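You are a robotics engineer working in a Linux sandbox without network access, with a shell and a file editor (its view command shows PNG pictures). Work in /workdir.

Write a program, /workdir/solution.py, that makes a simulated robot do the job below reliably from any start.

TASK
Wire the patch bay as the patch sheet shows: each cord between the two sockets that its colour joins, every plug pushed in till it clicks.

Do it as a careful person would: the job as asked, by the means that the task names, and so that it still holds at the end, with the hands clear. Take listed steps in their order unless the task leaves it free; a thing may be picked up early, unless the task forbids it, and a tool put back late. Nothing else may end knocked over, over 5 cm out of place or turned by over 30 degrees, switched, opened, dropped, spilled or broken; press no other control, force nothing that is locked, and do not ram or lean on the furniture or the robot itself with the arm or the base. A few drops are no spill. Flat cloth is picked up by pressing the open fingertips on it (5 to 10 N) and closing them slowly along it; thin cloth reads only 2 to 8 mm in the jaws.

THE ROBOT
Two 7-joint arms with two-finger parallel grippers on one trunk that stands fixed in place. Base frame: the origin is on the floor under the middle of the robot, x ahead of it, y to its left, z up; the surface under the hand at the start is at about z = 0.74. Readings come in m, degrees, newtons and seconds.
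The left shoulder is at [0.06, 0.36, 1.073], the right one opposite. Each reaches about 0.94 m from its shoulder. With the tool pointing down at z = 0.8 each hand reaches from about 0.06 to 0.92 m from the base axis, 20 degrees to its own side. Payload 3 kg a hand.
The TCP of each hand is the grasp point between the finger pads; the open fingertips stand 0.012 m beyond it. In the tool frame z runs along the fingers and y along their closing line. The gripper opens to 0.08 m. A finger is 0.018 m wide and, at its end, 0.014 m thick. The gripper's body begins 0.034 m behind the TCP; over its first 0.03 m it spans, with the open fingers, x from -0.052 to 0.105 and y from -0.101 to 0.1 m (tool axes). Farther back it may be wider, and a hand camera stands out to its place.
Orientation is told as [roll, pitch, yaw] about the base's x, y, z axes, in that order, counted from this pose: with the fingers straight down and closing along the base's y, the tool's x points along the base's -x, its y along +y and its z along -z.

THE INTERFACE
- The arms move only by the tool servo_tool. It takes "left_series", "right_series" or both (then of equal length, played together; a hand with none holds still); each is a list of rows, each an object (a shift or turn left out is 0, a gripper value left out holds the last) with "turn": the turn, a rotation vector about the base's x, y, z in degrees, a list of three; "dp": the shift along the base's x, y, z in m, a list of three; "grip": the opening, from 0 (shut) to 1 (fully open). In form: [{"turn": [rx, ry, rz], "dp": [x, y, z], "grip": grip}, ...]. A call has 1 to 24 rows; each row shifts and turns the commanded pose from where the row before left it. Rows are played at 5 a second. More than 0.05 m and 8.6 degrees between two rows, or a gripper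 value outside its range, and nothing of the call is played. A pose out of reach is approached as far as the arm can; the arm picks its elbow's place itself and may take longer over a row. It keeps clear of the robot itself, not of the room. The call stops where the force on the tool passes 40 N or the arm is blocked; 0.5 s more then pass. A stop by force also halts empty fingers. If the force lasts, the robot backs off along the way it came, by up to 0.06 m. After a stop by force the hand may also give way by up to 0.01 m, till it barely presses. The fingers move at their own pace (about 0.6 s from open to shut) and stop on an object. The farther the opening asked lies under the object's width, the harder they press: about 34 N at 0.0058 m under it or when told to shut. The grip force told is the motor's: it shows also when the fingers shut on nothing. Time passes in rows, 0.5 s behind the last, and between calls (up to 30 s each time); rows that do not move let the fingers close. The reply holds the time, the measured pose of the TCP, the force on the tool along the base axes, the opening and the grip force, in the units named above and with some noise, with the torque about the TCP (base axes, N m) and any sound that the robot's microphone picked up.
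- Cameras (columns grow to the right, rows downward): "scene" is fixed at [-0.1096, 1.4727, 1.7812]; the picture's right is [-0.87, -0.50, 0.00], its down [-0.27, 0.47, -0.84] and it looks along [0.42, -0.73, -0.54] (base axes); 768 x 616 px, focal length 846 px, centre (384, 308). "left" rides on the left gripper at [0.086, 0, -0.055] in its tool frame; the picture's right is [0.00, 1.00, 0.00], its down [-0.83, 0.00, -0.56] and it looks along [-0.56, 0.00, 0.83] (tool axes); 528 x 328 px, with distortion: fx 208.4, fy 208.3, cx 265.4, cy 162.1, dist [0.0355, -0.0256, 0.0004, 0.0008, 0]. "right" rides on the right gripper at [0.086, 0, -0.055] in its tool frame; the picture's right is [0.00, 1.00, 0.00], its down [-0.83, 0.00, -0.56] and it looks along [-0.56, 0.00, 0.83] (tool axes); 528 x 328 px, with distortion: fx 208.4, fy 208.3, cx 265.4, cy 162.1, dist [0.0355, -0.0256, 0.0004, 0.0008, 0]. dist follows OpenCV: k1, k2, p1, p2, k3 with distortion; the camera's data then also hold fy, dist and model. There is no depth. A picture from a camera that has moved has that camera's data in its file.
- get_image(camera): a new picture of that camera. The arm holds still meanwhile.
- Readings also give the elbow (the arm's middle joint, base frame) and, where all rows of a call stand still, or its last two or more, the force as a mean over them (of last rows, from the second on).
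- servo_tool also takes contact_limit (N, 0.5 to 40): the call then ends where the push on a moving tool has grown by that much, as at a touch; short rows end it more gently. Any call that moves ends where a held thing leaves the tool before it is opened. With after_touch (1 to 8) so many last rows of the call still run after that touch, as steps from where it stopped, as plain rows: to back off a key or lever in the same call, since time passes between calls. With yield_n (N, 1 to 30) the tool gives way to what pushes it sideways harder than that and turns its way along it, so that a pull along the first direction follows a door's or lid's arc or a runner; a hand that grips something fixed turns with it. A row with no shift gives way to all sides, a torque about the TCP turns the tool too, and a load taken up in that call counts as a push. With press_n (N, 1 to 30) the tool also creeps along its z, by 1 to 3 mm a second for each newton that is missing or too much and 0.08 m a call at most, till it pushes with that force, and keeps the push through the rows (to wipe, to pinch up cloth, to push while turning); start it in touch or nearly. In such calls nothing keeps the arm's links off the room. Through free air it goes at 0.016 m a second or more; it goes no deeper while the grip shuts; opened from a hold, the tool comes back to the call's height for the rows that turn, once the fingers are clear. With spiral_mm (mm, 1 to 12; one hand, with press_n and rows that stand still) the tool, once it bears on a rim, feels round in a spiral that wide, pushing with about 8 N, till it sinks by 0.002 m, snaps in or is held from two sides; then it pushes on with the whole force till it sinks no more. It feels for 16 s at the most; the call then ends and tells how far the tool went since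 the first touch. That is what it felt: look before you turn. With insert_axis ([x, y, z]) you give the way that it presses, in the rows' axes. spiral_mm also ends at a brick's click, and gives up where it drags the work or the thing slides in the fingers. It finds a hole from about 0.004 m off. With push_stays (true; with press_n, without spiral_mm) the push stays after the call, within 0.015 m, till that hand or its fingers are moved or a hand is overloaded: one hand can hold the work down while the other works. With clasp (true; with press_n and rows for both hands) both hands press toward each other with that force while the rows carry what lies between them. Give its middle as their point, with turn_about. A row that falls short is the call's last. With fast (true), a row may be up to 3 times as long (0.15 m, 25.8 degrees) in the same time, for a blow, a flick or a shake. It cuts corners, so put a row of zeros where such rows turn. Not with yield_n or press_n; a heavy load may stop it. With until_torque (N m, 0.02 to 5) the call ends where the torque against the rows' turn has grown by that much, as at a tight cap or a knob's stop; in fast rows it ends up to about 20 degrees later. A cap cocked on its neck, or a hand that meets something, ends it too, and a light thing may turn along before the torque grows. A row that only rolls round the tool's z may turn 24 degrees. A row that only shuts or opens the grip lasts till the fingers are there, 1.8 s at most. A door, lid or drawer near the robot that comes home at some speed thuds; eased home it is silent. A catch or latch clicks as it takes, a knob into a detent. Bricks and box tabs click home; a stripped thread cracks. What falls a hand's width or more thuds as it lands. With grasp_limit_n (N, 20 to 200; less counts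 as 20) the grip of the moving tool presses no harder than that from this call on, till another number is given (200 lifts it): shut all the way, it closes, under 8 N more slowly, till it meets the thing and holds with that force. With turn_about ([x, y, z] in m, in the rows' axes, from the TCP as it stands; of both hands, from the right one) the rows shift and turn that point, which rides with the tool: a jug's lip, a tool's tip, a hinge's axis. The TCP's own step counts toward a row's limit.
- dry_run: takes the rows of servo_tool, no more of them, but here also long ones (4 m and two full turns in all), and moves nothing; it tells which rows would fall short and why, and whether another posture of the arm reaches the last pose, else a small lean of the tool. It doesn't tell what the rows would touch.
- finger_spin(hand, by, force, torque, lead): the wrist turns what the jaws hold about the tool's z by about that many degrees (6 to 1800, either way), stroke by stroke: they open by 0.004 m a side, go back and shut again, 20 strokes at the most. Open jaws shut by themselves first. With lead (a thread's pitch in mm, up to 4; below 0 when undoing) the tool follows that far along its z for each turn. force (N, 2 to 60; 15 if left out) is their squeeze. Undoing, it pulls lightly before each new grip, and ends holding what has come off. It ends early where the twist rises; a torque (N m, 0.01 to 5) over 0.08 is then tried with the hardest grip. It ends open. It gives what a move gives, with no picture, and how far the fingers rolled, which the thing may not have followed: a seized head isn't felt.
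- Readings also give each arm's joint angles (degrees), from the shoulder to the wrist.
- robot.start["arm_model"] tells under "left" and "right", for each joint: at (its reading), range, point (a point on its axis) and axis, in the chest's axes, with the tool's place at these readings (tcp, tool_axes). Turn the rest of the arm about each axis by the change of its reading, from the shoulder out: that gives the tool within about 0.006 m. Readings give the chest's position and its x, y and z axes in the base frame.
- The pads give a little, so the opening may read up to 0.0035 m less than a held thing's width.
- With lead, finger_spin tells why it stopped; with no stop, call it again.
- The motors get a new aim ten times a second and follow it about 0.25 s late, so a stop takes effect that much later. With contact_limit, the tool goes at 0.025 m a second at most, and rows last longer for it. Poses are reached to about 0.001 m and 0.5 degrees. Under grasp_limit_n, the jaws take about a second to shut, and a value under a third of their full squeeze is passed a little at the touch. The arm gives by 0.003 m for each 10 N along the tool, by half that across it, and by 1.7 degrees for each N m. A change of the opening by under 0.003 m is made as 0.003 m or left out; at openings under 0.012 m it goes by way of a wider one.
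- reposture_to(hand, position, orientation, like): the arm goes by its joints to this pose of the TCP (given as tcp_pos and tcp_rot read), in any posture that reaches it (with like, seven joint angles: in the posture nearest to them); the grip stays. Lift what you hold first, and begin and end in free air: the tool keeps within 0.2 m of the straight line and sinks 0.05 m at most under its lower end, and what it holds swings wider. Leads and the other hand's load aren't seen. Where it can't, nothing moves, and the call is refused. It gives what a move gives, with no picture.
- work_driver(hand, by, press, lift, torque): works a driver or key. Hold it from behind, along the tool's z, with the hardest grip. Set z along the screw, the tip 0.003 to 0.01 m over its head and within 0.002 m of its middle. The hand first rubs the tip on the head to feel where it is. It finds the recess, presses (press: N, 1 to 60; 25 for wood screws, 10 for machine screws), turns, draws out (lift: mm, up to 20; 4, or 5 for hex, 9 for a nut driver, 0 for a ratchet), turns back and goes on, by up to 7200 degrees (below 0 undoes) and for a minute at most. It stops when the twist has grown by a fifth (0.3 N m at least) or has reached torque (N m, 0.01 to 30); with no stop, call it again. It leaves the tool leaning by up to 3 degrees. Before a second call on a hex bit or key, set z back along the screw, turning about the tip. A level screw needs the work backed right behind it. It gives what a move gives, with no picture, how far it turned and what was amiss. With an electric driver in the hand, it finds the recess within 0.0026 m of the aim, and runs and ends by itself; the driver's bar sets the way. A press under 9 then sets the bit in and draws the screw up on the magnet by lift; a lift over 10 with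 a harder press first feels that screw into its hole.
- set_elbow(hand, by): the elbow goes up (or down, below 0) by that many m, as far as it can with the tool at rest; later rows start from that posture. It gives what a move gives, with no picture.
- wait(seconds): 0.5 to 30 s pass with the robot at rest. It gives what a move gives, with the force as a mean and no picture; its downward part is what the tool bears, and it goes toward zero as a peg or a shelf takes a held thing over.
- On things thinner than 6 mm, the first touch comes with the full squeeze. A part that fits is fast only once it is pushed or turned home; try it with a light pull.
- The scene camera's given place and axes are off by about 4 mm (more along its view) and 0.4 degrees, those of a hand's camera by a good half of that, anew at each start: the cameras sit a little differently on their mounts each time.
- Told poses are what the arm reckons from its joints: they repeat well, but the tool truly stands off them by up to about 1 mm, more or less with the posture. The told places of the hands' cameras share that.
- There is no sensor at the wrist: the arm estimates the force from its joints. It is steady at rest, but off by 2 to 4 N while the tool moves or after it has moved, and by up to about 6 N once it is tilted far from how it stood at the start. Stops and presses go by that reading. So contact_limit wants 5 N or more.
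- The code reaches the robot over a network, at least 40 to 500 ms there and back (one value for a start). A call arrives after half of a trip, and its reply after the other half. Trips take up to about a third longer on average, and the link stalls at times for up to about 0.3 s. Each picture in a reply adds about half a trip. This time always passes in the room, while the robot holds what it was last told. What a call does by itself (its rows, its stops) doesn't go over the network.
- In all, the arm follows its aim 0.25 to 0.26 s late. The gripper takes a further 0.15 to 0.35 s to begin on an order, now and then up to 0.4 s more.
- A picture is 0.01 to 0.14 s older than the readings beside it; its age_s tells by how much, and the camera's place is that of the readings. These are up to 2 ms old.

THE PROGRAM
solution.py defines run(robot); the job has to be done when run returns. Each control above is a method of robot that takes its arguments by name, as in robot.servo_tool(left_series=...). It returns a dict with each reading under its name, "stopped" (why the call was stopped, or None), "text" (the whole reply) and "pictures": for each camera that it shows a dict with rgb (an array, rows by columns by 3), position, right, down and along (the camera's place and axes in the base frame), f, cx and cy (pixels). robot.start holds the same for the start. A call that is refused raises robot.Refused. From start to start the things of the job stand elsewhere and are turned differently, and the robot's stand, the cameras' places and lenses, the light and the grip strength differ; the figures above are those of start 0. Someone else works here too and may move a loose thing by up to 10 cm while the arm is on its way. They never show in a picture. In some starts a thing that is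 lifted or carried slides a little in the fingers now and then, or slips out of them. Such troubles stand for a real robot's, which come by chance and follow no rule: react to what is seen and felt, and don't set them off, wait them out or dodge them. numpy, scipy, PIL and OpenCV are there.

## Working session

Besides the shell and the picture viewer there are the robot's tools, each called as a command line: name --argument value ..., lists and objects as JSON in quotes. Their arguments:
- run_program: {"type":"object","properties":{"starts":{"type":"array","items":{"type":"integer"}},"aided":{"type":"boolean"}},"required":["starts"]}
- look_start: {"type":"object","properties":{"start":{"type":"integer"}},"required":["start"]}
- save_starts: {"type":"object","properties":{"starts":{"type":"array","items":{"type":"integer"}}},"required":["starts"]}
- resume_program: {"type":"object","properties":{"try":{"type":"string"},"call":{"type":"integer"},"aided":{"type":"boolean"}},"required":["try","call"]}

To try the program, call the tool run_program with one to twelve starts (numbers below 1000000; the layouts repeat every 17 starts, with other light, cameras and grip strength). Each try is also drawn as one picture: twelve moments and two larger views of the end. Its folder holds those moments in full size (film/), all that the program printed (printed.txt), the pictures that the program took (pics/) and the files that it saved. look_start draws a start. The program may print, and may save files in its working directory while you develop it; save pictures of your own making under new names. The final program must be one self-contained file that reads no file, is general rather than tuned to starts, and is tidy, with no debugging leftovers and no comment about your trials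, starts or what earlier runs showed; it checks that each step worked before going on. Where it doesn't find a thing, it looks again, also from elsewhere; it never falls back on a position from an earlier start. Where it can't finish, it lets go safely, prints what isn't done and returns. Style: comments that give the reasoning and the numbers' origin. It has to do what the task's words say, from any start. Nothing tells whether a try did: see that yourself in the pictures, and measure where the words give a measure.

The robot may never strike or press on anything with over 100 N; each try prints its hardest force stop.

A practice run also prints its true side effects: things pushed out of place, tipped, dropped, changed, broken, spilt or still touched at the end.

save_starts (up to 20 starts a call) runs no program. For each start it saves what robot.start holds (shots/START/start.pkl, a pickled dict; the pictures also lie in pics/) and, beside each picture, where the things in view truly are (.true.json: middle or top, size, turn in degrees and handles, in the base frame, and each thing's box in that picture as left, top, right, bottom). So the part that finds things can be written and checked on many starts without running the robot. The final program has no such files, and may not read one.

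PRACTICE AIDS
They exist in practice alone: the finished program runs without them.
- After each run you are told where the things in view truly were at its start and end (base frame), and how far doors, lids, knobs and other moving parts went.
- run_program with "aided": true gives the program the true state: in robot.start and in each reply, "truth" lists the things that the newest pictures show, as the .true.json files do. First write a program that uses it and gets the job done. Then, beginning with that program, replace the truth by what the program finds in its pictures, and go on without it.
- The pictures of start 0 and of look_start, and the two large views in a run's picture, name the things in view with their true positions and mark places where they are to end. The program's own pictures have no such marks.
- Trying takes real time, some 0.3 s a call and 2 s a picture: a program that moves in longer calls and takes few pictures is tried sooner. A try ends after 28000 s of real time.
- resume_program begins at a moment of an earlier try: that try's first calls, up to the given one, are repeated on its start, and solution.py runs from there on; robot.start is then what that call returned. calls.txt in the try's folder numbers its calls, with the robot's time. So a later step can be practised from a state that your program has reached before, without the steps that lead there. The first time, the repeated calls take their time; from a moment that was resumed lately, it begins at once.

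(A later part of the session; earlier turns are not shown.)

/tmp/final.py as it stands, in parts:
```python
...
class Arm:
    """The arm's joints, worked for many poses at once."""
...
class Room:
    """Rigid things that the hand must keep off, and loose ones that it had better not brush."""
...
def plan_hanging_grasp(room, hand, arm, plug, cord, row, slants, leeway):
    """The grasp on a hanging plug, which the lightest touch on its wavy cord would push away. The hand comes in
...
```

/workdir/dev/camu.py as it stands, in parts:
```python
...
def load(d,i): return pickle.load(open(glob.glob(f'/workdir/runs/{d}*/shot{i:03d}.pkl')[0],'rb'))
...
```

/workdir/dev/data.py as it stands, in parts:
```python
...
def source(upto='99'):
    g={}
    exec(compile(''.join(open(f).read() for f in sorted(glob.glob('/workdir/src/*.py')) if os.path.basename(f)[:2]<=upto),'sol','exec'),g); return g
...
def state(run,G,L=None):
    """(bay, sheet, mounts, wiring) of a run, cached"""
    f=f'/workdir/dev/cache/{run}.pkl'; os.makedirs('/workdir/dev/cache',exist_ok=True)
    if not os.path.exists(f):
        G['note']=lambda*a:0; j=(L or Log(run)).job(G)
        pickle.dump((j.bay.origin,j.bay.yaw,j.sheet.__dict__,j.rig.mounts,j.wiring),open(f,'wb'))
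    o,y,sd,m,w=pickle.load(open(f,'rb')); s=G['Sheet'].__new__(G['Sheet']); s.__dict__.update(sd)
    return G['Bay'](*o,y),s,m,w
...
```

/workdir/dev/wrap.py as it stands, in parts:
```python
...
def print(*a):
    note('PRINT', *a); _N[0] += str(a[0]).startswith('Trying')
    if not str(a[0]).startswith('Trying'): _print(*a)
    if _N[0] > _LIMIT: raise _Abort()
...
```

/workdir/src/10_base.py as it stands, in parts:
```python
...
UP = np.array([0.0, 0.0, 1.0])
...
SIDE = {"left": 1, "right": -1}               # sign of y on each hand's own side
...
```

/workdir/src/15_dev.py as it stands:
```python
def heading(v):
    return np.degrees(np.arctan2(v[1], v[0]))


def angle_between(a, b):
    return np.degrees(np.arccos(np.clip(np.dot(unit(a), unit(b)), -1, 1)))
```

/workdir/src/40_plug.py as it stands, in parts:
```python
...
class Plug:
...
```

```bash
cd /workdir; cat src/60_plan.py
```

```text
# ---------------------------------------------------------------------------
# Planning grasps and insertions
# ---------------------------------------------------------------------------
# A plug is held at a slant between the fingertips, so that its cord passes the palm. Stood upright over a socket,
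# the hand then leans by that same slant. It is counted negative where the cord leaves on the camera's side; only
# then is the camera uppermost at the socket, and clear of the bay.

GOOD_SLANTS = (-58, -66, -74)                 # under 56 the camera would touch the table, over 76 the hand the bay
SLANTS = (*GOOD_SLANTS, -90, 50, 70, 90, 110)  # the others serve only to lift the cord
STEEP_SLANT = -46             # taken once a socket has the pin, where the hand would come too close
LEAN = {BACK: 105, FRONT: 0}  # which way a hand leans at a socket: out along the row, or towards the robot
TAKING_YAWS = {BACK: (36, 100), FRONT: (-198, -100)}       # of the left hand at a hanging plug, short of the wrist's ends
GRIP_AT = -0.011              # far back on the barrel, which keeps the hand high over the bay
OPENINGS = (0.028, 0.021)     # round a 0.014 barrel; the narrow one fits between close neighbours
PINCHES = {0.031: 2, TAIL - 0.011: 4}          # place: cost; on the pin, or on the cord just behind the plug
PINCH_OPENING = 0.014
DETENT = 0.01                 # how far short of home a pin meets the socket's spring
HOVER = PIN_LENGTH + 0.01     # over its seat, a plug's tip clears the bay and a cord that lies on it
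STAND_OFF = 0.055             # where the last look is taken before the fingers go down


class Plan:
    def __init__(self, hand, pose, cost, **details):
        self.hand, self.pose, self.cost = hand, pose, cost
        self.__dict__.update(details)


def cheapest(plans):
    return min((p for p in plans if p and np.isfinite(p.cost)), key=lambda p: p.cost, default=None)


def tightness(clearance):
    return np.where(clearance < 0.002, np.inf, (np.maximum(0.014 - clearance, 0) / 0.008) ** 2)


def in_hand(pose, plug):
    axes = tool_axes(pose[3:])
    return Plug(plug.colour, (plug.middle - pose[:3]) @ axes, plug.pin @ axes)


def slant_of(held):
    return np.degrees(np.arctan2(held.pin[0], held.pin[2]))


def holding(held, middles, yaws):
    """Hand poses that stand the held plug upright with its middle at the given places."""
    angles = np.stack([yaws, np.full(np.shape(yaws), -slant_of(held)), np.zeros(np.shape(yaws))], -1)
    return np.concatenate([middles - tool_axes(angles) @ held.middle, angles], -1)


def leaning(hand, held, inward):
    """The yaw at which a hand with an upright plug leans `inward` degrees round from the robot towards its own side."""
    return wrist_range(hand, -SIDE[hand] * inward + 180 * (slant_of(held) < 0))


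def caught_cords(room, plug, poses, opening):
    """Per pose: how many points of other cords lie under or between the fingertips. The pins shine like white cord."""
    jaws = [box((-0.012, 0.012), (0, opening / 2 + 0.0145), (-0.012, 0.02))]
    count = np.zeros(len(poses))
    for colour, points in room.cords.items():
        if colour != plug.colour:
            gap = off_axis(points, plug)
            near = points[(gap < 0.04) & (gap > (0.012 if colour == "white" else 0.004))]
            count += (distances(in_tool(poses, near), jaws) < 0.001).sum(1)
    return count


def plan_grasps(room, hand, arm, plug, pinch):
    """The best grasp at each slant: on the barrel or, where that has no room beside it, at the place of a pinch."""
    top = unit(UP - plug.pin[2] * plug.pin + 1e-6)
    outs, axes, slants = [], [], []
    for roll, slant in itertools.product(range(0, 360, 15), (-90, 90) if pinch else SLANTS):
        out = turn(plug.pin, roll) @ top
        sine, cosine = np.sin(np.radians(abs(slant))), np.cos(np.radians(slant))
        x, z = np.sign(slant) * (sine * plug.pin + cosine * out), cosine * plug.pin - sine * out
        if z[2] < -0.6 and out[2] > -0.2 and abs(np.cross(z, x)[2]) < 0.55:
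            outs.append(out), axes.append(np.c_[x, np.cross(z, x), z]), slants.append(slant)
    if not outs:
        return []
    outs, slants = np.array(outs), np.array(slants)
    # Taken square on, the pads lie evenly about the TCP; slanted, they reach further forward.
    on_axis = as_pose(hand, plug.at(np.where(np.abs(slants) < 80, GRIP_AT, pinch or -0.003)), np.array(axes))
    plans = []
    for opening in (PINCH_OPENING,) if pinch else OPENINGS:
        # The fingertips stay 0.7 mm over the table, which leaves the plug's axis up to 9 mm beyond the TCP.
        sunk = TABLE + 0.0007 - lowest_point(on_axis, hand_boxes(opening)[:1])
        offset = np.maximum(sunk / np.maximum(outs[:, 2], 0.05), 0.003)
        poses = shifted(on_axis, offset[:, None] * outs)
        way = [shifted(poses, step * outs) for step in (0, 0.02, STAND_OFF)] + [shifted(poses, STAND_OFF * outs + 0.05 * UP)]
        caught = caught_cords(room, plug, poses, opening)
        shared = caught >= 3      # 0.015 m of another cord: it may come along
        cost = (tightness(np.min([room.clearance(p, opening) for p in way], 0)) + arm.strain(poses)
                + room.brushing(poses, opening, plug) + 0.5 * room.brushing(way[2], opening, plug)
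                + np.where(offset < 0.0098, np.maximum(offset - 0.0085, 0) / 0.001, np.inf)
                + 0.7 * caught + 6 * shared + (poses[:, 5] / 25) ** 2 + 0.8 * (opening != OPENINGS[0]) + PINCHES.get(pinch, 0))
        plans += [Plan(hand, poses[i], cost[i], plug=plug, out=outs[i], opening=opening, slant=slants[i], pinch=pinch,
                       shared=shared[i]) for i in range(len(poses))]
    return [best for slant in SLANTS if (best := cheapest(p for p in plans if p.slant == slant))]


def plan_hanging_grasp(room, hand, arm, plug, cord, row, slants, leeway):
    """The grasp on a hanging plug, which the lightest touch on its wavy cord would push away. The hand comes in
    off-centre, and if need be askew, so that its camera passes beside the cord; closing sets the plug straight.
    The cord has to pass on the side of the other hand, or it would later be led across the camera and hook on it."""
    tilt, side = Rotation.align_vectors([plug.pin], [-UP])[0].as_matrix(), SIDE[hand]
    ways, holds, costs = [], [], []
    for slant, extra, offset, skew in itertools.product(slants, range(-30, 61, 15), (0.008, 0.015, 0.022), (0, 8, 16)):
        held = ideal_hold(plug.colour, slant)
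        yaw = leaning(hand, held, LEAN[row]) - side * extra
        axes = tilt @ tool_axes(np.array([yaw, -slant, 0]))
        out = np.cross(plug.pin, axes[:, 1])
        axes = turn(out, side * skew) @ axes
        level = axes[:, 1] - plug.pin * axes[2, 1] / plug.pin[2]      # the way that a finger pushes the hanging plug
        pose = as_pose(hand, plug.at(GRIP_AT + FIT_SHORT) - axes @ held.at(GRIP_AT) - side * offset * level, axes)
        # Plumb runs through the camera at a pitch of 54 degrees, and behind it at less, unless a roll takes it aside.
        behind = row == BACK and pose[4] + 0.6 * max(side * pose[5], 0) < 58 - leeway
        if behind or pose[4] < 40 or not TAKING_YAWS[row][0] < side * pose[3] < TAKING_YAWS[row][1]:
            continue
        ways.append([shifted(pose, back * out) for back in (0.075, 0.05, 0.025, 0.0125, 0)])
        holds.append(held)
        # At the least slant the cord runs up right by the camera; a hand pitched much less pushes the plug away.
        costs.append(0.5 * slants[slant] + (slant == GOOD_SLANTS[0]) + (max(52 - pose[4], 0) / 8) ** 2
                     + (extra / 45) ** 2 + (offset / 0.025) ** 2 + (skew / 12) ** 2 + (pose[5] / 25) ** 2)
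    if not ways:
        return None
    poses, shape = np.reshape(ways, (-1, 6)), np.shape(ways)[:2]
    local = in_tool(poses, cord)
    local[..., 1] = np.maximum(side * local[..., 1], 0)
    gaps = distances(local, hand_boxes(FULL_OPENING)[3:]).min(1).reshape(shape).min(1)
    costs = (costs + np.where(gaps < 0.005, np.inf, (np.maximum(0.02 - gaps, 0) / 0.005) ** 2)
             + arm.strain(poses).reshape(shape).mean(1) + tightness(room.clearance(poses, FULL_OPENING).reshape(shape).min(1))
             + room.brushing(poses, FULL_OPENING).reshape(shape).max(1))
    return cheapest(Plan(hand, way[-1], cost, start=way[0], held=held) for way, held, cost in zip(ways, holds, costs))


def ideal_hold(colour, slant):
    """A plug in the tool frame, its axis 0.004 m beyond the TCP, where the pads have most of its barrel."""
    sine, cosine = np.sin(np.radians(slant)), np.cos(np.radians(slant))
    pin = np.array([sine, 0, cosine])
    return Plug(colour, -GRIP_AT * pin + 0.004 * np.array([cosine, 0, -sine]), pin)


def plan_insertion(room, hand, arm, held, socket):
    """The hand's best pose with the held plug seated, and whether it has to take a steeper hold halfway."""
    if not GOOD_SLANTS[-1] - 5 < slant_of(held) < 0:
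        return None
    extras = np.arange(-30 if socket[0] == BACK else -45, 61, 7.5)
    yaws = leaning(hand, held, LEAN[socket[0]] + extras)
    seat = room.bay.socket(socket) + SHOULDER * UP
    poses = holding(held, seat, yaws)
    above = shifted(poses, HOVER * UP)
    cost = (arm.strain(np.r_[poses, above]).reshape(2, -1).mean(0) + (extras / 40) ** 2
            + room.brushing(poses, OPENINGS[1]) + 0.5 * room.brushing(above, OPENINGS[1]))
    hovering, seated, halfway, steep = (room.clearance(p, OPENINGS[1]) for p in (
        above, poses, shifted(poses, DETENT * UP), holding(ideal_hold(held.colour, STEEP_SLANT), seat, yaws)))
    costs = {False: cost + tightness(np.minimum(hovering, seated)),
             True: cost + tightness(np.min([hovering, halfway, steep], 0)) + 1}
    plan = cheapest(Plan(hand, pose, c, socket=socket, regrip=regrip) for regrip in costs for pose, c in zip(poses, costs[regrip]))
    if plan:
        plan.way_in = plan_way_in(room, arm, plan.pose)
    return plan


def lean_of(pose):
    """The level direction from a socket to the hand that holds a plug upright over it."""
    return unit(tool_axes(pose[3:])[:, 2] * [-1, -1, 0])


def free_side(pose):
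    """That direction, but never backwards: reach is short there, and the sheet near."""
    return unit(np.minimum(lean_of(pose), [0, 1, 0]))


def plan_way_in(room, arm, seated):
    """The pose from which the hand comes level to a socket, on the side that it leans to, which is free of plugs.
    From there it pushes the other cords aside; from above it would press them down over the socket."""
    poses = shifted(seated, HOVER * UP + np.outer(np.arange(0.04, 0.15, 0.02), free_side(seated)))
    good = np.cumprod(np.isfinite(arm.strain(poses)) & (room.clearance(poses, OPENINGS[1]) > 0.005))
    # An arch may lean 0.08 m out of the plane of its plugs.
    near = distances(in_tool(poses, room.arches), hand_boxes(OPENINGS[1])).min(1, initial=1) < 0.08
    return poses[min(near.sum(), max(good.sum() - 1, 0))]


class HoleSearch:
    """How likely the hole is at each offset of the hand: along its lean, across it, and in height. The jaws centre a
    plug, so it is least sure along the lean, where it may have slid or swung in the fingers."""

    def __init__(self):
        self.offsets = 0.0005 * grid(*[np.arange(-count, count + 1) for count in (40, 6, 28)])
        self.belief = np.exp(-np.abs(self.offsets / [0.003, 0.0008, 0.002]).sum(3))

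    def likeliest(self):
        belief = ndimage.gaussian_filter(self.belief, 1.5)            # the hand lands within about 0.7 mm
        level = np.unravel_index(belief.sum(2).argmax(), belief.shape[:2])
        return self.offsets[level][belief[level].argmax()]

    def learn(self, landing):
        """The tip came to rest at that offset; returns the chance that it is in the hole. Within 0.001 m it slips in,
        and may then jam at any depth. Further off it rests on the hole's edge, on the nut or, lower, on the case."""
        apart = np.linalg.norm(self.offsets[..., :2] - landing[:2], axis=3)
        depth = self.offsets[..., 2] - landing[2]
        enters = np.interp(apart, (0.0006, 0.0016), (0.95, 0))
        surface = np.interp(apart, (0.001, PIN, 0.008, 0.008 + PIN), (0.001, 0, 0, 0.003))
        inside = 0.4 * enters * (depth > PIN)                         # its round tip can't jam any sooner
        outside = (1 - enters) * (np.exp(-(depth - surface) ** 2 / 0.0006 ** 2) + 0.004 * (depth < 0.004))
        chance = (self.belief * inside).sum() / ((self.belief * (inside + outside)).sum() + 1e-30)
        self.belief = ndimage.gaussian_filter(self.belief * (inside + outside), 0.6) + 1e-30     # a touch shifts the plug
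        self.belief /= self.belief.max()
        return chance


def working_order(wiring):
    """[(colour, first socket, second socket)]. A hand needs room on one side of a socket, so the back row is filled
    from the middle outward, and each cord's back plug goes in before its front plug."""
    cords = [(colour, *sorted(ends)) for colour, ends in wiring.items()]
    return sorted(cords, key=lambda cord: (cord[1][0], abs(cord[1][1] - (COLUMNS - 1) / 2), cord[1][1]))
```

```bash
cd /workdir; sed -n 262,450p src/80_job.py
```

```text
        x = min(x - (0.2 if self.goals[taker][0] == BACK else 0.15), 0.47)
        return np.array([x, y / 2 + 0.03 * SIDE[OTHER[taker]], TABLE])

    def aside(self, taker, distance, yaw):
        """A pose beside the station, where the hand can turn about without its camera meeting the cord."""
        return np.r_[self.station(taker) + [-0.02, distance * SIDE[taker], 0.13], yaw, 0, 0]

    def lift(self, hand, place, yaw):
        """Lift the whole cord and take it to a place, passing in front of the bay. Returns the hand's pose there."""
        here, slant = self.rig.pose(hand), slant_of(self.holds[hand])
        # With the held plug nearly level its cord droops in a plain arc; over an upright one it would loop.
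        high = np.r_[place, yaw, 80 * np.sign(slant) - slant, 0]
        # High up, the far side of the bay and the other arm's side are out of reach.
        x, y = here[0] if here[2] < 0.95 else min(here[0], 0.55), SIDE[hand] * max(SIDE[hand] * here[1], -0.08)
        easy = np.clip([here[3], yaw], MID_YAW[hand] - 100, MID_YAW[hand] + 100)
        way = [np.r_[x, (2 * here[1] + y) / 3, max(here[2], 0.95), easy[0], (here[4] + high[4]) / 2, 0],
               np.r_[(x + 2 * high[0]) / 3, y, high[2], easy.mean(), high[4:]], high]
        self.carry({hand: way}, within=0.02)
        self.rig.straighten(hand, 0.1)
        return high

    def swing_out(self, hand):
        """Take the held cord far out to the hand's own side, so that one that has come along falls off away from the bay."""
        x, y, _ = self.bay.origin
        self.laden = False
        place = np.array([0.56, y / 2 + 0.52 * SIDE[hand], TABLE + 0.5])          # well back from the table's edge
        if SIDE[hand] * (self.rig.pose(hand)[1] - y) < BAY_HALF[1] + 0.04:         # the bay is in between
            self.lift(hand, [min(x - 0.17, 0.47), *place[1:]], -60 * SIDE[hand])
        out = self.lift(hand, place, -60 * SIDE[hand])
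        if self.tangles:
            self.rig.shake(hand)
        return out

    def set_aside(self, hand):
        """Lay the held cord out straight, far from the bay."""
        out = self.swing_out(hand)
        self.carry({hand: [shifted(out, [-0.11, 0, -0.14]), np.r_[0.68, out[1], TABLE + 0.15, out[3:]]]}, within=0.02)
        self.lay_down(hand, self.rig.pose(hand))

    def hang(self, hand):
        """Let the cord's free plug hang still over the station."""
        held = self.holds[hand]
        slant = slant_of(held)
        yaw = leaning(hand, held, 90 if slant > 0 else 120 if self.goals[hand][0] == BACK else 35)
        # What has failed is tried differently: steps of the golden ratio never repeat themselves.
        variety = 0.618 * self.setbacks % 1
        yaw += 60 * variety * np.sign(MID_YAW[hand] - yaw)        # shows the cord's bends from another side
        offset = HANG_OFFSET + max(-held.at(TAIL) @ held.pin, 0.009)
        over = self.station(OTHER[hand]) - offset * np.sign(slant) * turn(UP, yaw)[:, 0]
        self.hangings += 1
        # The tip hangs 0.38 to 0.42 m below the hand. Set down, it stops swinging; lifted slowly, it stays still.
        high = self.lift(hand, over + 0.46 * UP, yaw)
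        self.carry({hand: [shifted(high, -(0.09 + 0.03 * variety) * UP)]}, step=0.015)
        self.carry({hand: [shifted(high, -0.03 * UP)]}, step=0.0008 if self.setbacks else 0.0025)

    def find_hanging(self, hand):
        """(hanging plug, its cord), from two places at the side. A second picture from each tells if it is still."""
        spot, pictures = self.station(hand) + 0.07 * UP, []
        # The right forearm bulges towards the other hand, so it keeps further off where it has the reach to.
        extra, way = 0.06 * (hand == "right"), []
        for inward, distance in ((55, 0.23), (110, 0.23 + extra))[::-1 if self.goals[hand][0] == BACK else 1]:
            angles = np.array([-SIDE[hand] * inward, -25, 0])
            pose = np.r_[spot + 0.02 * UP - tool_axes(angles) @ (distance * CAMERA_ALONG + CAMERA_AT), angles]
            way = [shifted((way[-1] + pose) / 2, [0, -extra, 0]), pose] if way else [pose]
            self.rig.move(hand, *way, within=0.02, opening=FULL_OPENING)
            pictures.append([self.glance(hand), self.glance(hand)])
        self.rig.move(hand, self.aside(hand, 0.2, angles[0]), within=0.02)
        for colour in self.others():
            if shows_in_air([pair[0] for pair in pictures], colour, self.station(hand)) > 0.11:     # by chance, up to 0.08
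                self.laden, self.tangles = True, self.tangles + 1
                raise Setback(f"the {colour} cord hangs on the {self.colour} one")
        found = []
        for views in zip(*pictures):
            plugs = [find_hanging_white(views, spot)] if self.colour == "white" else self.loose_plugs(views, self.colour)
            note("hanging", [((p.middle - spot) * 1e3, p.pin, p.score) for p in plugs])
            found += [p for p in plugs if p.score > 0.45 and np.linalg.norm(p.middle - spot) < 0.12][:1]
        self.hangings += not found                # then the cord has most likely caught on the hand
        if len(found) < 2 or np.linalg.norm(found[0].middle - found[1].middle) > min(0.0035 + 0.001 * self.setbacks, 0.007):
            raise Setback(f"the {self.colour} plug was not seen hanging still")
        plug = Plug(self.colour, (found[0].middle + found[1].middle) / 2, found[0].pin + found[1].pin)
        return plug, follow_cord(views, plug)

    def take_hanging(self):
        """The free hand takes the other end of the cord."""
        rig, (carrier,) = self.rig, self.holds
        hand = OTHER[self.clear_for(None, carrier)]
        self.hang(carrier)
        self.ways_out = {hand: [self.aside(hand, 0.33, -60 * SIDE[hand])]}
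        plug, cord = self.find_hanging(hand)
        grasp = plan_hanging_grasp(self.bare_room(), hand, rig.arms[hand], plug, cord, self.goals[hand][0], self.slants[hand],
                                   leeway=2 * self.setbacks)
        if not grasp:
            raise Setback(f"the {self.colour} cord hangs in the hand's way")
        note("take", hand, grasp.pose[3:], slant_of(grasp.held), 0.0, grasp.cost)
        aside = self.aside(hand, 0.2, grasp.pose[3]) + [0, 0, 0, 0, 10, 0]
        self.ways_out = {hand: [self.aside(hand, 0.33, grasp.pose[3])]}
        rig.move(hand, aside, within=0.02)
        rig.straighten(hand, 0.05)
        way = rig.swerve(hand, grasp.start)
        rig.move(hand, *way, step=0.035)
        self.ways_out[hand][:0] = [*way[::-1], aside]
        rig.move(hand, grasp.pose, step=0.01, within=0.001)
        peek(rig, hand, "round", in_hand(rig.pose(hand), plug))
        self.grip(hand, grasp.held)
        self.ways_out, self.hangings = {}, 0
        self.lead_clear(hand, carrier)

    def lead_clear(self, taker, carrier):
        """The cord runs up beside the taker's camera. It is led further aside, and then out in front of that camera, before
        the hands come level, or it would hook behind it."""
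        rig, (x, y, _) = self.rig, self.bay.origin
        if self.goals[taker][0] == FRONT:
            place = np.array([min(x - 0.17, 0.47), y / 2 + 0.09 * SIDE[taker], 0.92])
            places = {taker: np.r_[place, leaning(taker, self.holds[taker], 15), min(rig.pose(taker)[4], 58), 0],
                      carrier: np.r_[place + [0.13, 0.18 * SIDE[carrier], 0.15], self.bearing(carrier)]}
        else:
            aside = 0.07 * SIDE[taker] * turn(UP, rig.pose(taker)[3])[:, 1]
            self.carry({carrier: [shifted(rig.pose(carrier), aside - 0.02 * UP)]}, step=0.025, within=0.03)
            place = np.array([x - 0.16, y / 2 + 0.02 * SIDE[taker], 0.9])
            places = {taker: np.r_[place, self.bearing(taker)],
                      carrier: np.r_[place + [-0.11, 0.09 * SIDE[carrier], 0.25], rig.pose(carrier)[3:]]}
        self.carry({hand: rig.swerve(hand, place) for hand, place in places.items()}, step=0.025, within=0.03)

    def side_by_side(self, height):
        """The hands that hold the cord go in front of the bay, 0.25 m apart, the one for the back row a little ahead."""
        x, y, _ = self.bay.origin
        places = {hand: np.r_[x - (0.15 if self.goals[hand][0] == BACK else 0.21), y / 2 + 0.125 * SIDE[hand], height,
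                              self.bearing(hand)] for hand in self.holds}
        self.carry({hand: self.rig.swerve(hand, place) for hand, place in places.items()}, step=0.025, within=0.02)
        for hand in self.holds:
            self.rig.straighten(hand, 0.1)

    def bearing(self, hand):
        """Turned much as at its socket, so that the cord leads away from the camera. Close to the trunk, the hand for the
        front row can lean only a little."""
        held = self.holds[hand]
        if slant_of(held) > 0:
            return np.array([leaning(hand, held, 90), -20, 0])
        if self.goals[hand][0] == BACK:
            return np.array([leaning(hand, held, LEAN[BACK]), min(-slant_of(held), 66), 0])
        return np.array([leaning(hand, held, 0), 20, 0])

    def let_go(self, hand):
        """Lay the held plug on the table in front of the bay, or as near to that as its cord allows, and open."""
        rig = self.rig
        if not self.plugged():
            with contextlib.suppress(Setback):
                self.side_by_side(0.93)
        pose = rig.pose(hand)
        pose[0] = min(pose[0], self.bay.origin[0] - 0.16)
        self.lay_down(hand, pose)

    def lay_down(self, hand, pose):
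        rig = self.rig
        below = max(self.holds.pop(hand).at(TIP)[2], 0.017)
        rig.servo(hand, pose, np.r_[pose[:2], TABLE + below + 0.008, pose[3], 0, 0], step=0.015, contact_limit=TAUT)
        rig.set_opening(hand, FULL_OPENING / 2)
        self.shake_out(hand)
        self.hangings = 0

    def shake_out(self, hand):
        """A cord may have caught behind an empty hand's camera. Over the table, with the camera turned down, it slides off.
        While the other hand has that cord, this one draws away before it turns; at a pull, the other lets go."""
        rig, (x, y, _) = self.rig, self.bay.origin
        aside = max(SIDE[hand] * y / 2 + 0.27, SIDE[hand] * rig.pose(OTHER[hand])[1] + 0.3)
        down = np.array([min(x - 0.17, 0.47), aside * SIDE[hand], 0.98, -95 * SIDE[hand], -62, 0])
        care = {"contact_limit": TAUT} if self.holds else {}
        pulled = rig.rise(hand, down[2], **care)
        if care and not pulled:
            pulled = rig.servo(hand, np.r_[down[:3], rig.pose(hand)[3:]], **care)
        if not (care and pulled):
            rig.straighten(hand, 0.1)
            pulled = rig.servo(hand, *rig.swerve(hand, down), opening=FULL_OPENING, **care)
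        if care and pulled:
            note("pulled", hand, rig.pose(hand))
            holder, _ = self.holds.popitem()
            rig.set_opening(holder, FULL_OPENING / 2)
            self.shake_out(hand)
            self.shake_out(holder)
        rig.park(hand)

    # -- Plugging in ----------------------------------------------------------

    def plan(self, hand, held):
        """How a hand gets a plug, held so, into its socket; None if it can't."""
        socket = self.goals[hand]
        room = Room(self.bay, self.sheet, {s: colour for s, colour in self.seated.items() if s != socket})
        return plan_insertion(room, hand, self.rig.arms[hand], held, socket)
```

```bash
cd /workdir; cat dev/htest.py; echo ------; cat dev/htest2.py; echo ------; cat dev/htest4.py; echo -----; cat src/70_rig.py
```

```text
# htest.py : replay hanging cases; cache (plug, cord, hand, row, slants, seated)
from data import *
import re
G=source(); G['note']=lambda*a:0
out=[]
for run in sys.argv[1:]:
    L=Log(run); bay,sheet,mounts,wiring=state(run,G,L); N=notes(run); order=G['working_order'](wiring)
    colour=None; done=[]; sb=0
    for k,(i,t) in enumerate(N):
        if t.startswith('pick '):
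            c=t.split()[1]
            if c!=colour: sb=0
            colour=c
        if 'Trying again' in t: sb+=1
        if t.startswith('take ') or "in the hand's way" in t:
            P=L.pics(1,i)[-4:]; views=[L.view(j,G,mounts) for j in P]; hand=views[0].hand
            for v in views: G['add_evidence'](v,bay,sheet)
            j=G['Job'].__new__(G['Job']); j.bay,j.sheet,j.wiring=bay,sheet,wiring; j.setbacks=0; j.colour=None
            class R: pass
            j.rig=R(); j.rig.arms={h:G['Arm'](L.calls[0][2],h) for h in G['SIDE']}
            n=[c[0] for c in order].index(colour); j.seated={s:c[0] for c in order[:n] for s in c[1:]}
            j.turn_to(*order[n]); spot=j.station(hand)+.07*G['UP']; V=[views[1],views[3]]
            pl=[G['find_hanging_white'](V,spot)] if colour=='white' else j.loose_plugs(V,colour)
            pl=[p for p in pl if p.score>.45 and np.linalg.norm(p.middle-spot)<.12]
            if not pl: continue
            out.append(dict(run=run,i=i,ok=t.startswith('take '),hand=hand,row=j.goals[hand][0],slants=j.slants[hand],seated=j.seated,colour=colour,middle=pl[0].middle,pin=pl[0].pin,cord=G['follow_cord'](V,pl[0]),sb=sb-("way" in t),start={k:v for k,v in L.calls[0][2].items() if k!='pictures'}))
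pickle.dump(out,open(f'/workdir/dev/cache/hang_{sys.argv[1]}.pkl','wb')); print(len(out))
------
from data import *
G=source(); G['note']=lambda*a:0
C=sum([pickle.load(open(f,'rb')) for f in sorted(glob.glob('/workdir/dev/cache/hang_*.pkl'))],[])
for c in C:
    if c['ok'] and '-a' not in sys.argv: continue
    bay,sheet,_,_=state(c['run'],G); room=G['Room'](bay,sheet,c['seated']); arm=G['Arm'](c['start'],c['hand']); plug=G['Plug'](c['colour'],c['middle'],c['pin'])
    g=G['plan_hanging_grasp'](room,c['hand'],arm,plug,c['cord'],c['row'],c['slants'],2*c['sb'])
    s=G['SIDE'][c['hand']]
    print(c['run'][4:],c['i'],c['ok'],c['colour'],c['hand'],c['row'],'sb',c['sb'],list(c['slants']),'tilt %.0f'%G['angle_between'](plug.pin,[0,0,-1]),'az %.0f'%(s*G['heading'](plug.pin)),'z %.3f'%plug.middle[2], g and (np.round(g.pose[3:]),round(G['slant_of'](g.held)),round(g.gap,3),round(g.cost,1)))
------
from data import *
G=source(); G['note']=lambda*a:0; globals().update({k:v for k,v in G.items() if not k.startswith('__')})
C=sum([pickle.load(open(f,'rb')) for f in sorted(glob.glob('/workdir/dev/cache/hang_*.pkl'))],[])
for c in C:
    if c['ok']: continue
    bay,sheet,_,_=state(c['run'],G); room=Room(bay,sheet,c['seated']); arm=Arm(c['start'],c['hand']); hand=c['hand']; side=SIDE[hand]; row=c['row']
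    plug=Plug(c['colour'],c['middle'],c['pin']); cord=c['cord']
    tilt=Rotation.align_vectors([plug.pin],[-UP])[0].as_matrix(); ways=[]; F=[]
    for slant,extra,offset,skew in itertools.product(c['slants'],range(-30,61,15),(.008,.015,.022),(0,8,16)):
        held=ideal_hold(plug.colour,slant); yaw=leaning(hand,held,LEAN[row])-side*extra
        axes=tilt@tool_axes(np.array([yaw,-slant,0])); out=np.cross(plug.pin,axes[:,1]); axes=turn(out,side*skew)@axes
        level=axes[:,1]-plug.pin*axes[2,1]/plug.pin[2]
        pose=as_pose(hand,plug.at(GRIP_AT+FIT_SHORT)-axes@held.at(GRIP_AT)-side*offset*level,axes)
        F.append([not(row==BACK and pose[4]+.6*max(side*pose[5],0)<58-2*c['sb']),pose[4]>=40,TAKING_YAWS[row][0]<side*pose[3]<TAKING_YAWS[row][1]])
        ways.append([shifted(pose,b*out) for b in (.075,.05,.025,.0125,0)])
    poses,shape=np.reshape(ways,(-1,6)),np.shape(ways)[:2]
    local=in_tool(poses,cord); g0=distances(local,hand_boxes(.08)[3:]).min(1).reshape(shape).min(1); local[...,1]=np.maximum(side*local[...,1],0)
    gaps=distances(local,hand_boxes(.08)[3:]).min(1).reshape(shape).min(1)
    j,pts,miss=arm.postures(poses)
    F=np.c_[F,gaps>.005,(miss<.003).reshape(shape).all(1),(pts[:,4,2]>BAY_TOP+.085).reshape(shape).all(1),room.clearance(poses,.08).reshape(shape).min(1)>.002].astype(bool)
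    names=['behind','pitch','yaw','gap','reach','wrist','clear']
    only={n:int(np.delete(F,i,1).all(1).sum()) for i,n in enumerate(names)}; two={names[a]+'+'+names[b]:int(np.delete(F,[a,b],1).all(1).sum()) for a,b in itertools.combinations(range(7),2)}
    P=np.array(ways)[:,-1]
    print(c['run'][4:],c['i'],hand[0],row,'tilt %.0f az %.0f'%(angle_between(plug.pin,-UP),side*heading(plug.pin)),'pass',F.sum(0),{k:v for k,v in only.items() if v} or {k:v for k,v in two.items() if v}, 'pitch %.0f..%.0f yaw %.0f..%.0f'%(P[:,4].min(),P[:,4].max(),(side*P[:,3]).min(),(side*P[:,3]).max()))
-----


# ---------------------------------------------------------------------------
# Moving
# ---------------------------------------------------------------------------

class Setback(Exception):
    """A step did not work; the job looks again and has another go."""


TOUCH = 10                    # N: safely over the 2 to 6 N by which the force reading drifts
TAUT = 20                     # N: well over that drift and the few N of a cord that is merely pushed aside
SNAG = 12                     # N: a pull that begins to draw a plug out of its socket
FREE_HEIGHT = 1.03            # TCP height that clears the sheet (1.005) and the cords' arches (1.0)
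PARKING = {hand: np.array([0.42, 0.55 * side, 1.15, 0, 0, 0]) for hand, side in SIDE.items()}


class Rig:
    """The robot, with its latest reading."""

    def __init__(self, robot):
        self.robot, self.reading = robot, robot.start
        self.arms = {hand: Arm(robot.start, hand) for hand in SIDE}
        self.mounts = {hand: np.zeros(6) for hand in SIDE}
        self.sounds = ""

    def call(self, control, **arguments):
        try:
            self.reading = getattr(self.robot, control)(**arguments)
        except self.robot.Refused as refusal:
            raise Setback(f"{control} was refused ({refusal})") from refusal
        self.sounds += str(self.reading.get("heard", ""))
        return self.reading

    def heard(self, sound):
        """Whether that sound has come since it was last asked for."""
        before, self.sounds = self.sounds, self.sounds.replace(sound, "")
        return sound in before

    def pose(self, hand):
        return as_pose(hand, *tool_pose(self.reading, hand))

    def joints(self, hand):
        return np.array(self.reading[hand + "_joint angles"])

    def width(self, hand):
        return self.reading[hand + "_gripper_width"]

    def picture(self, hand):
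        picture = self.robot.get_image(camera=hand)["pictures"][hand]
        return View(picture, hand, self.reading, self.mounts[hand])

    def series(self, ways, step):
        """Rows that take the hands through their poses together. Yaw, pitch and roll change evenly, so a wrist never
        takes the long way round."""
        series = {hand: [] for hand in ways}
        stops = np.array([[self.pose(hand), *way] for hand, way in ways.items()]).swapaxes(0, 1)
        for here, goal in zip(stops, stops[1:]):
            yaw, pitch, roll = np.abs(goal - here)[:, 3:].T
            metres, degrees = np.linalg.norm((goal - here)[:, :3], axis=1).max(), np.hypot(yaw + roll, pitch).max()
            count = int(np.ceil(max(metres / step, degrees / min(300 * step, 8), 1)))
            for hand, poses in zip(ways, np.linspace(here, goal, count + 1, axis=1)):
                axes = tool_axes(poses[:, 3:])
                turns = Rotation.from_matrix(axes[1:] @ axes[:-1].transpose(0, 2, 1)).as_rotvec(degrees=True)
                series[hand] += [{"dp": dp.tolist(), "turn": t.tolist()} for dp, t in zip(np.diff(poses[:, :3], axis=0), turns)]
        return series

    def play(self, ways, step=0.04, opening=None, **options):
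        """Play {hand: poses}; returns why it was stopped, or None."""
        series = self.series(ways, step)
        for rows in series.values():
            if opening is not None:
                rows[0]["grip"] = opening / FULL_OPENING
        for first in range(0, len(rows), 24):
            part = {hand + "_series": rows[first:first + 24] for hand, rows in series.items()}
            if stopped := self.call("servo_tool", **part, **options)["stopped"]:
                return stopped
        return None

    def servo(self, hand, *way, **options):
        return self.play({hand: way}, **options)

    def miss(self, hand, goal):
        """How far the hand is from a pose, a degree counting as 1 mm (as it does at a held plug's tip)."""
        here = self.pose(hand)
        turned = Rotation.from_matrix(tool_axes(here[3:]) @ tool_axes(goal[3:]).T).magnitude()
        return max(np.linalg.norm(here[:3] - goal[:3]), np.degrees(turned) / 1000)

    def go(self, ways, within=0.004, **options):
        """Go along ways that ought to be free."""
        for hand, way in ways.items():
            if self.arms[hand].follow(self.joints(hand), [[self.pose(hand), *way]])[0] > 0.08:
                note("stray", hand, self.pose(hand), way, self.joints(hand))
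                self.straighten(hand, 0.15)
                raise Setback(f"the {hand} arm's joints would throw it off its way")
        stopped = self.play(ways, **options)
        for _ in range(2):
            if not stopped and (short := {h: way[-1:] for h, way in ways.items() if self.miss(h, way[-1]) > within}):
                stopped = self.play(short, step=0.02)
        for hand, way in ways.items():
            if stopped or self.miss(hand, way[-1]) > within + 0.002:
                note("short", hand, self.pose(hand), way[-1], self.joints(hand))
                raise Setback(f"the {hand} hand did not arrive ({stopped or 'out of reach'})")

    def move(self, hand, *way, **options):
        self.go({hand: way}, **options)

    def set_opening(self, hand, opening):
        self.call("servo_tool", **{hand + "_series": [{"grip": min(opening / FULL_OPENING, 1)}]})

    def shake(self, hand):
        """Up and down by 0.08 m, a few times."""
        rows = [{"dp": [0, 0, dz]} for dz in (0.08, 0, -0.08, 0)]
        self.call("servo_tool", **{hand + "_series": 5 * rows}, fast=True)

    def swerve(self, hand, goal):
        """A way through free air. Pitched through the line of the forearm, the wrist would bend over backwards, where it
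        has only 33 degrees; a swerve in yaw takes it round that line instead."""
        here, swerves = self.pose(hand), np.array([0, 20, -20, 40, -40, 60, -60])
        ways = [[here, (here + goal) / 2 + [0, 0, 0, swerve, 0, 0], goal] for swerve in swerves]
        miss, cost = self.arms[hand].follow(self.joints(hand), ways)
        return ways[np.argmin(100 * miss + cost + (swerves / 50) ** 2)][1:]

    def rise(self, hand, height, **options):
        """Up to a height, the hand righting itself on the way so that the elbow doesn't fold up."""
        pose = self.pose(hand)
        if pose[2] < height - 0.005:
            return self.servo(hand, *self.swerve(hand, np.r_[pose[:2], height, pose[3], np.clip(pose[4], -15, 25), 0]), **options)
        return None

    def travel(self, hand, goal, **options):
        """To a pose by way of the free height."""
        self.rise(hand, FREE_HEIGHT)
        if goal[2] < FREE_HEIGHT - 0.005:
            over = np.r_[goal[:2], FREE_HEIGHT, goal[3], np.clip(goal[4], -25, 35), goal[5]]
            return self.move(hand, over, goal, **options)
        return self.move(hand, goal, **options)

    def straighten(self, hand, swing):
        """Elbow and wrist creep round as the arm moves. Go back to the plain posture, which all plans count on, unless the
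        tool would swing out by more than `swing` on the way. Raising the elbow first does much of it with the tool at rest."""
        arm, pose = self.arms[hand], self.pose(hand)
        (plain,), (places,), (miss,) = arm.postures(pose[None])

        def swings():
            return np.linalg.norm(arm.forward(np.linspace(self.joints(hand), plain, 9))[2] - pose[:3], axis=1).max() > swing

        if miss > 0.003 or np.abs(plain - self.joints(hand)).max() < 20:
            return
        with contextlib.suppress(Setback):                    # then the posture in hand will do, if less well
            if swings() and (low := places[3, 2] - self.reading[hand + "_elbow"][2]) > 0.01:
                self.call("set_elbow", hand=hand, by=float(low))
                note("elbow", hand, low, self.joints(hand), plain, self.miss(hand, pose))
            if not swings():
                self.call("reposture_to", hand=hand, position=pose[:3].tolist(), orientation=pose[:2:-1].tolist(), like=plain.tolist())
            else: note("swing", hand, self.joints(hand), plain)

    def parked(self, hand):
        return self.miss(hand, PARKING[hand]) < 0.02

    def park(self, hand):
        """An empty hand goes out of the way."""
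        if not self.parked(hand):
            self.rise(hand, FREE_HEIGHT)
            self.servo(hand, PARKING[hand], step=0.048)
            self.straighten(hand, np.inf)

    def look_from(self, hand, camera, pitch, yaw=0):
        """A picture from a place of the camera; pitched less, and so looking further ahead, if that is out of reach."""
        for tilt in pitch - np.arange(0, 41, 10):
            angles = np.array([yaw, tilt, 0])
            pose = np.r_[camera - tool_axes(angles) @ CAMERA_AT, angles]
            if self.arms[hand].strain(pose[None])[0] < 3:
                break
        self.rise(hand, min(FREE_HEIGHT, pose[2]))
        self.straighten(hand, 0.05)
        self.servo(hand, pose, step=0.048, opening=FULL_OPENING)
        return self.picture(hand)
```

```bash
cd /workdir; cat > dev/htest5.py <<'E'
from data import *
G=source(); G['note']=lambda*a:0; globals().update({k:v for k,v in G.items() if not k.startswith('__')})
C=sum([pickle.load(open(f,'rb')) for f in sorted(glob.glob('/workdir/dev/cache/hang_*.pkl'))],[])
S=[(0,0,0),(0,0,.03),(0,0,.06),(0,0,.1),(-.04,0,0),(-.04,0,.03),(-.04,0,.06),(0,-.06,.06),(0,.06,.06)]
print(S)
for c in C:
    if c['ok']: continue
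    bay,sheet,_,_=state(c['run'],G); room=Room(bay,sheet,c['seated']); arm=Arm(c['start'],c['hand']); hand=c['hand']; side=SIDE[hand]; row=c['row']
    r=[]
    for s in S:
        s=np.array(s)*[1,side,1]
        plug=Plug(c['colour'],c['middle']+s,c['pin'])
        g=plan_hanging_grasp(room,hand,arm,plug,c['cord']+s,row,c['slants'],2*c['sb'])
        r.append('%4.1f'%g.cost if g else '  - ')
    print(c['run'][4:],c['i'],hand[0],row,'sb%2d tilt %.0f az %4.0f'%(c['sb'],angle_between(plug.pin,-UP),side*heading(plug.pin)),np.round(c['middle']-[bay.origin[0],bay.origin[1]/2,0],2),' '.join(r))
E
cd dev; time python htest5.py
```

```text
[(0, 0, 0), (0, 0, 0.03), (0, 0, 0.06), (0, 0, 0.1), (-0.04, 0, 0), (-0.04, 0, 0.03), (-0.04, 0, 0.06), (0, -0.06, 0.06), (0, 0.06, 0.06)]
start104 542 l 0 sb 4 tilt 25 az -128 [-0.24 -0.    0.79]   -    -   4.5  3.8   -   4.0  3.7  3.9  3.8
start104 563 l 0 sb 5 tilt 24 az -105 [-0.25 -0.02  0.79]   -   2.9  2.9  2.9   -   2.9  2.9  3.0  2.7
start104 584 l 0 sb 6 tilt 25 az -143 [-0.23  0.01  0.79]   -    -    -  10.0   -    -   4.5   -    - 
start104 605 l 0 sb 7 tilt 25 az -120 [-0.24 -0.01  0.79]   -    -   3.0  2.6   -   2.7  2.6  2.7  2.5
start104 653 l 0 sb 8 tilt 25 az -171 [-0.22  0.02  0.79]   -    -    -  11.0   -    -    -    -    - 
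start104 674 l 0 sb 9 tilt 25 az -149 [-0.24  0.01  0.79]   -    -    -  17.0   -    -   7.0   -    - 
start104 695 l 0 sb10 tilt 25 az -126 [-0.25 -0.01  0.79]   -    -   4.0  3.2   -   4.2  3.2  4.0  3.9
start104 716 l 0 sb11 tilt 25 az -162 [-0.23  0.02  0.79]   -    -    -  18.3   -    -    -    -    - 
start103 124 r 0 sb 0 tilt 37 az   94 [-0.24  0.07  0.83]   -    -    -    -  10.7 10.7 10.4   -  11.1
start103 146 r 0 sb 1 tilt 35 az   57 [-0.25  0.03  0.83]   -    -    -    -    -    -    -    -    - 
start116 114 l 0 sb 4 tilt 15 az  173 [-0.2  -0.04  0.81]   -   3.7  3.6  3.6  3.7  3.7  3.7  3.7  3.6
start116 135 l 0 sb 5 tilt 15 az -165 [-0.2  -0.04  0.81]   -   3.3  3.2  3.2   -   3.2  3.2  3.2  3.2
start116 252 r 0 sb 0 tilt 33 az  133 [-0.21  0.03  0.82]   -   8.0  7.2  7.3  6.9  6.3  6.2  7.4  6.6
start118 137 r 0 sb 0 tilt 37 az   31 [-0.23  0.04  0.82]   -    -    -    -    -    -    -    -    - 
start108 140 r 0 sb 0 tilt 26 az   30 [-0.24  0.01  0.82]   -    -    -    -    -    -    -    -    - 
start108 380 r 0 sb 3 tilt 28 az -153 [-0.23 -0.02  0.8 ]   -    -    -    -    -    -    -    -    - 
start108 401 r 0 sb 4 tilt 29 az -130 [-0.24 -0.    0.8 ]   -    -    -    -    -    -   9.3   -  10.1
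start108 421 r 0 sb 5 tilt 29 az -108 [-0.25  0.02  0.8 ]   -   3.7  3.4  3.4   -   3.6  3.4  3.5  3.3
start108 442 r 0 sb 6 tilt 28 az -146 [-0.23 -0.01  0.8 ]   -    -    -   8.8   -    -   8.2   -    - 
start108 562 r 0 sb 9 tilt 30 az -144 [-0.24 -0.01  0.81]   -    -    -  12.2   -    -  10.7   -    - 
start108 582 r 0 sb10 tilt 30 az -120 [-0.26  0.01  0.81]   -    -   2.5  2.5   -   2.5  2.5  2.6  2.4
start108 603 r 0 sb11 tilt 30 az -157 [-0.23 -0.02  0.81]   -    -    -  10.8   -    -    -    -    - 
start108 623 r 0 sb12 tilt 30 az -135 [-0.25 -0.    0.81]   -    -   3.3  2.7   -    -   2.6  3.2  2.7
start108 769 r 0 sb15 tilt 27 az -137 [-0.26  0.01  0.81]   -    -   4.3  2.7   -    -   2.8  3.4  2.7
start108 790 r 0 sb16 tilt 27 az -174 [-0.23 -0.02  0.81]   -    -    -   7.3   -    -   7.9   -   7.9
start108 811 r 0 sb17 tilt 28 az -150 [-0.25 -0.01  0.81]   -    -   8.5  7.8   -    -   7.8   -   7.7
start108 831 r 0 sb18 tilt 28 az -128 [-0.26  0.02  0.81]   -    -    -   8.0   -    -   6.0   -   5.9
start108 951 r 0 sb21 tilt 27 az  174 [-0.22 -0.02  0.82]   -    -    -   8.6   -   8.7  7.7   -   7.6
start108 973 r 0 sb22 tilt 28 az -159 [-0.24 -0.01  0.82]   -    -    -   7.1   -    -   6.2   -    - 
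start108 993 r 0 sb23 tilt 28 az -137 [-0.25  0.01  0.82]   -    -    -   3.1   -    -   2.9  5.0  2.8
start110 150 r 0 sb 0 tilt 33 az   39 [-0.25  0.01  0.83]   -    -    -    -    -    -    -    -    - 
start117 210 r 0 sb 1 tilt 30 az   37 [-0.21  0.03  0.81]   -    -    -    -    -    -    -    -    - 
start119 53 l 0 sb 0 tilt 27 az   34 [-0.24 -0.01  0.83]   -    -    -    -    -    -    -    -    - 
real	0m10.494s
user	0m10.618s
sys	0m0.072s
```

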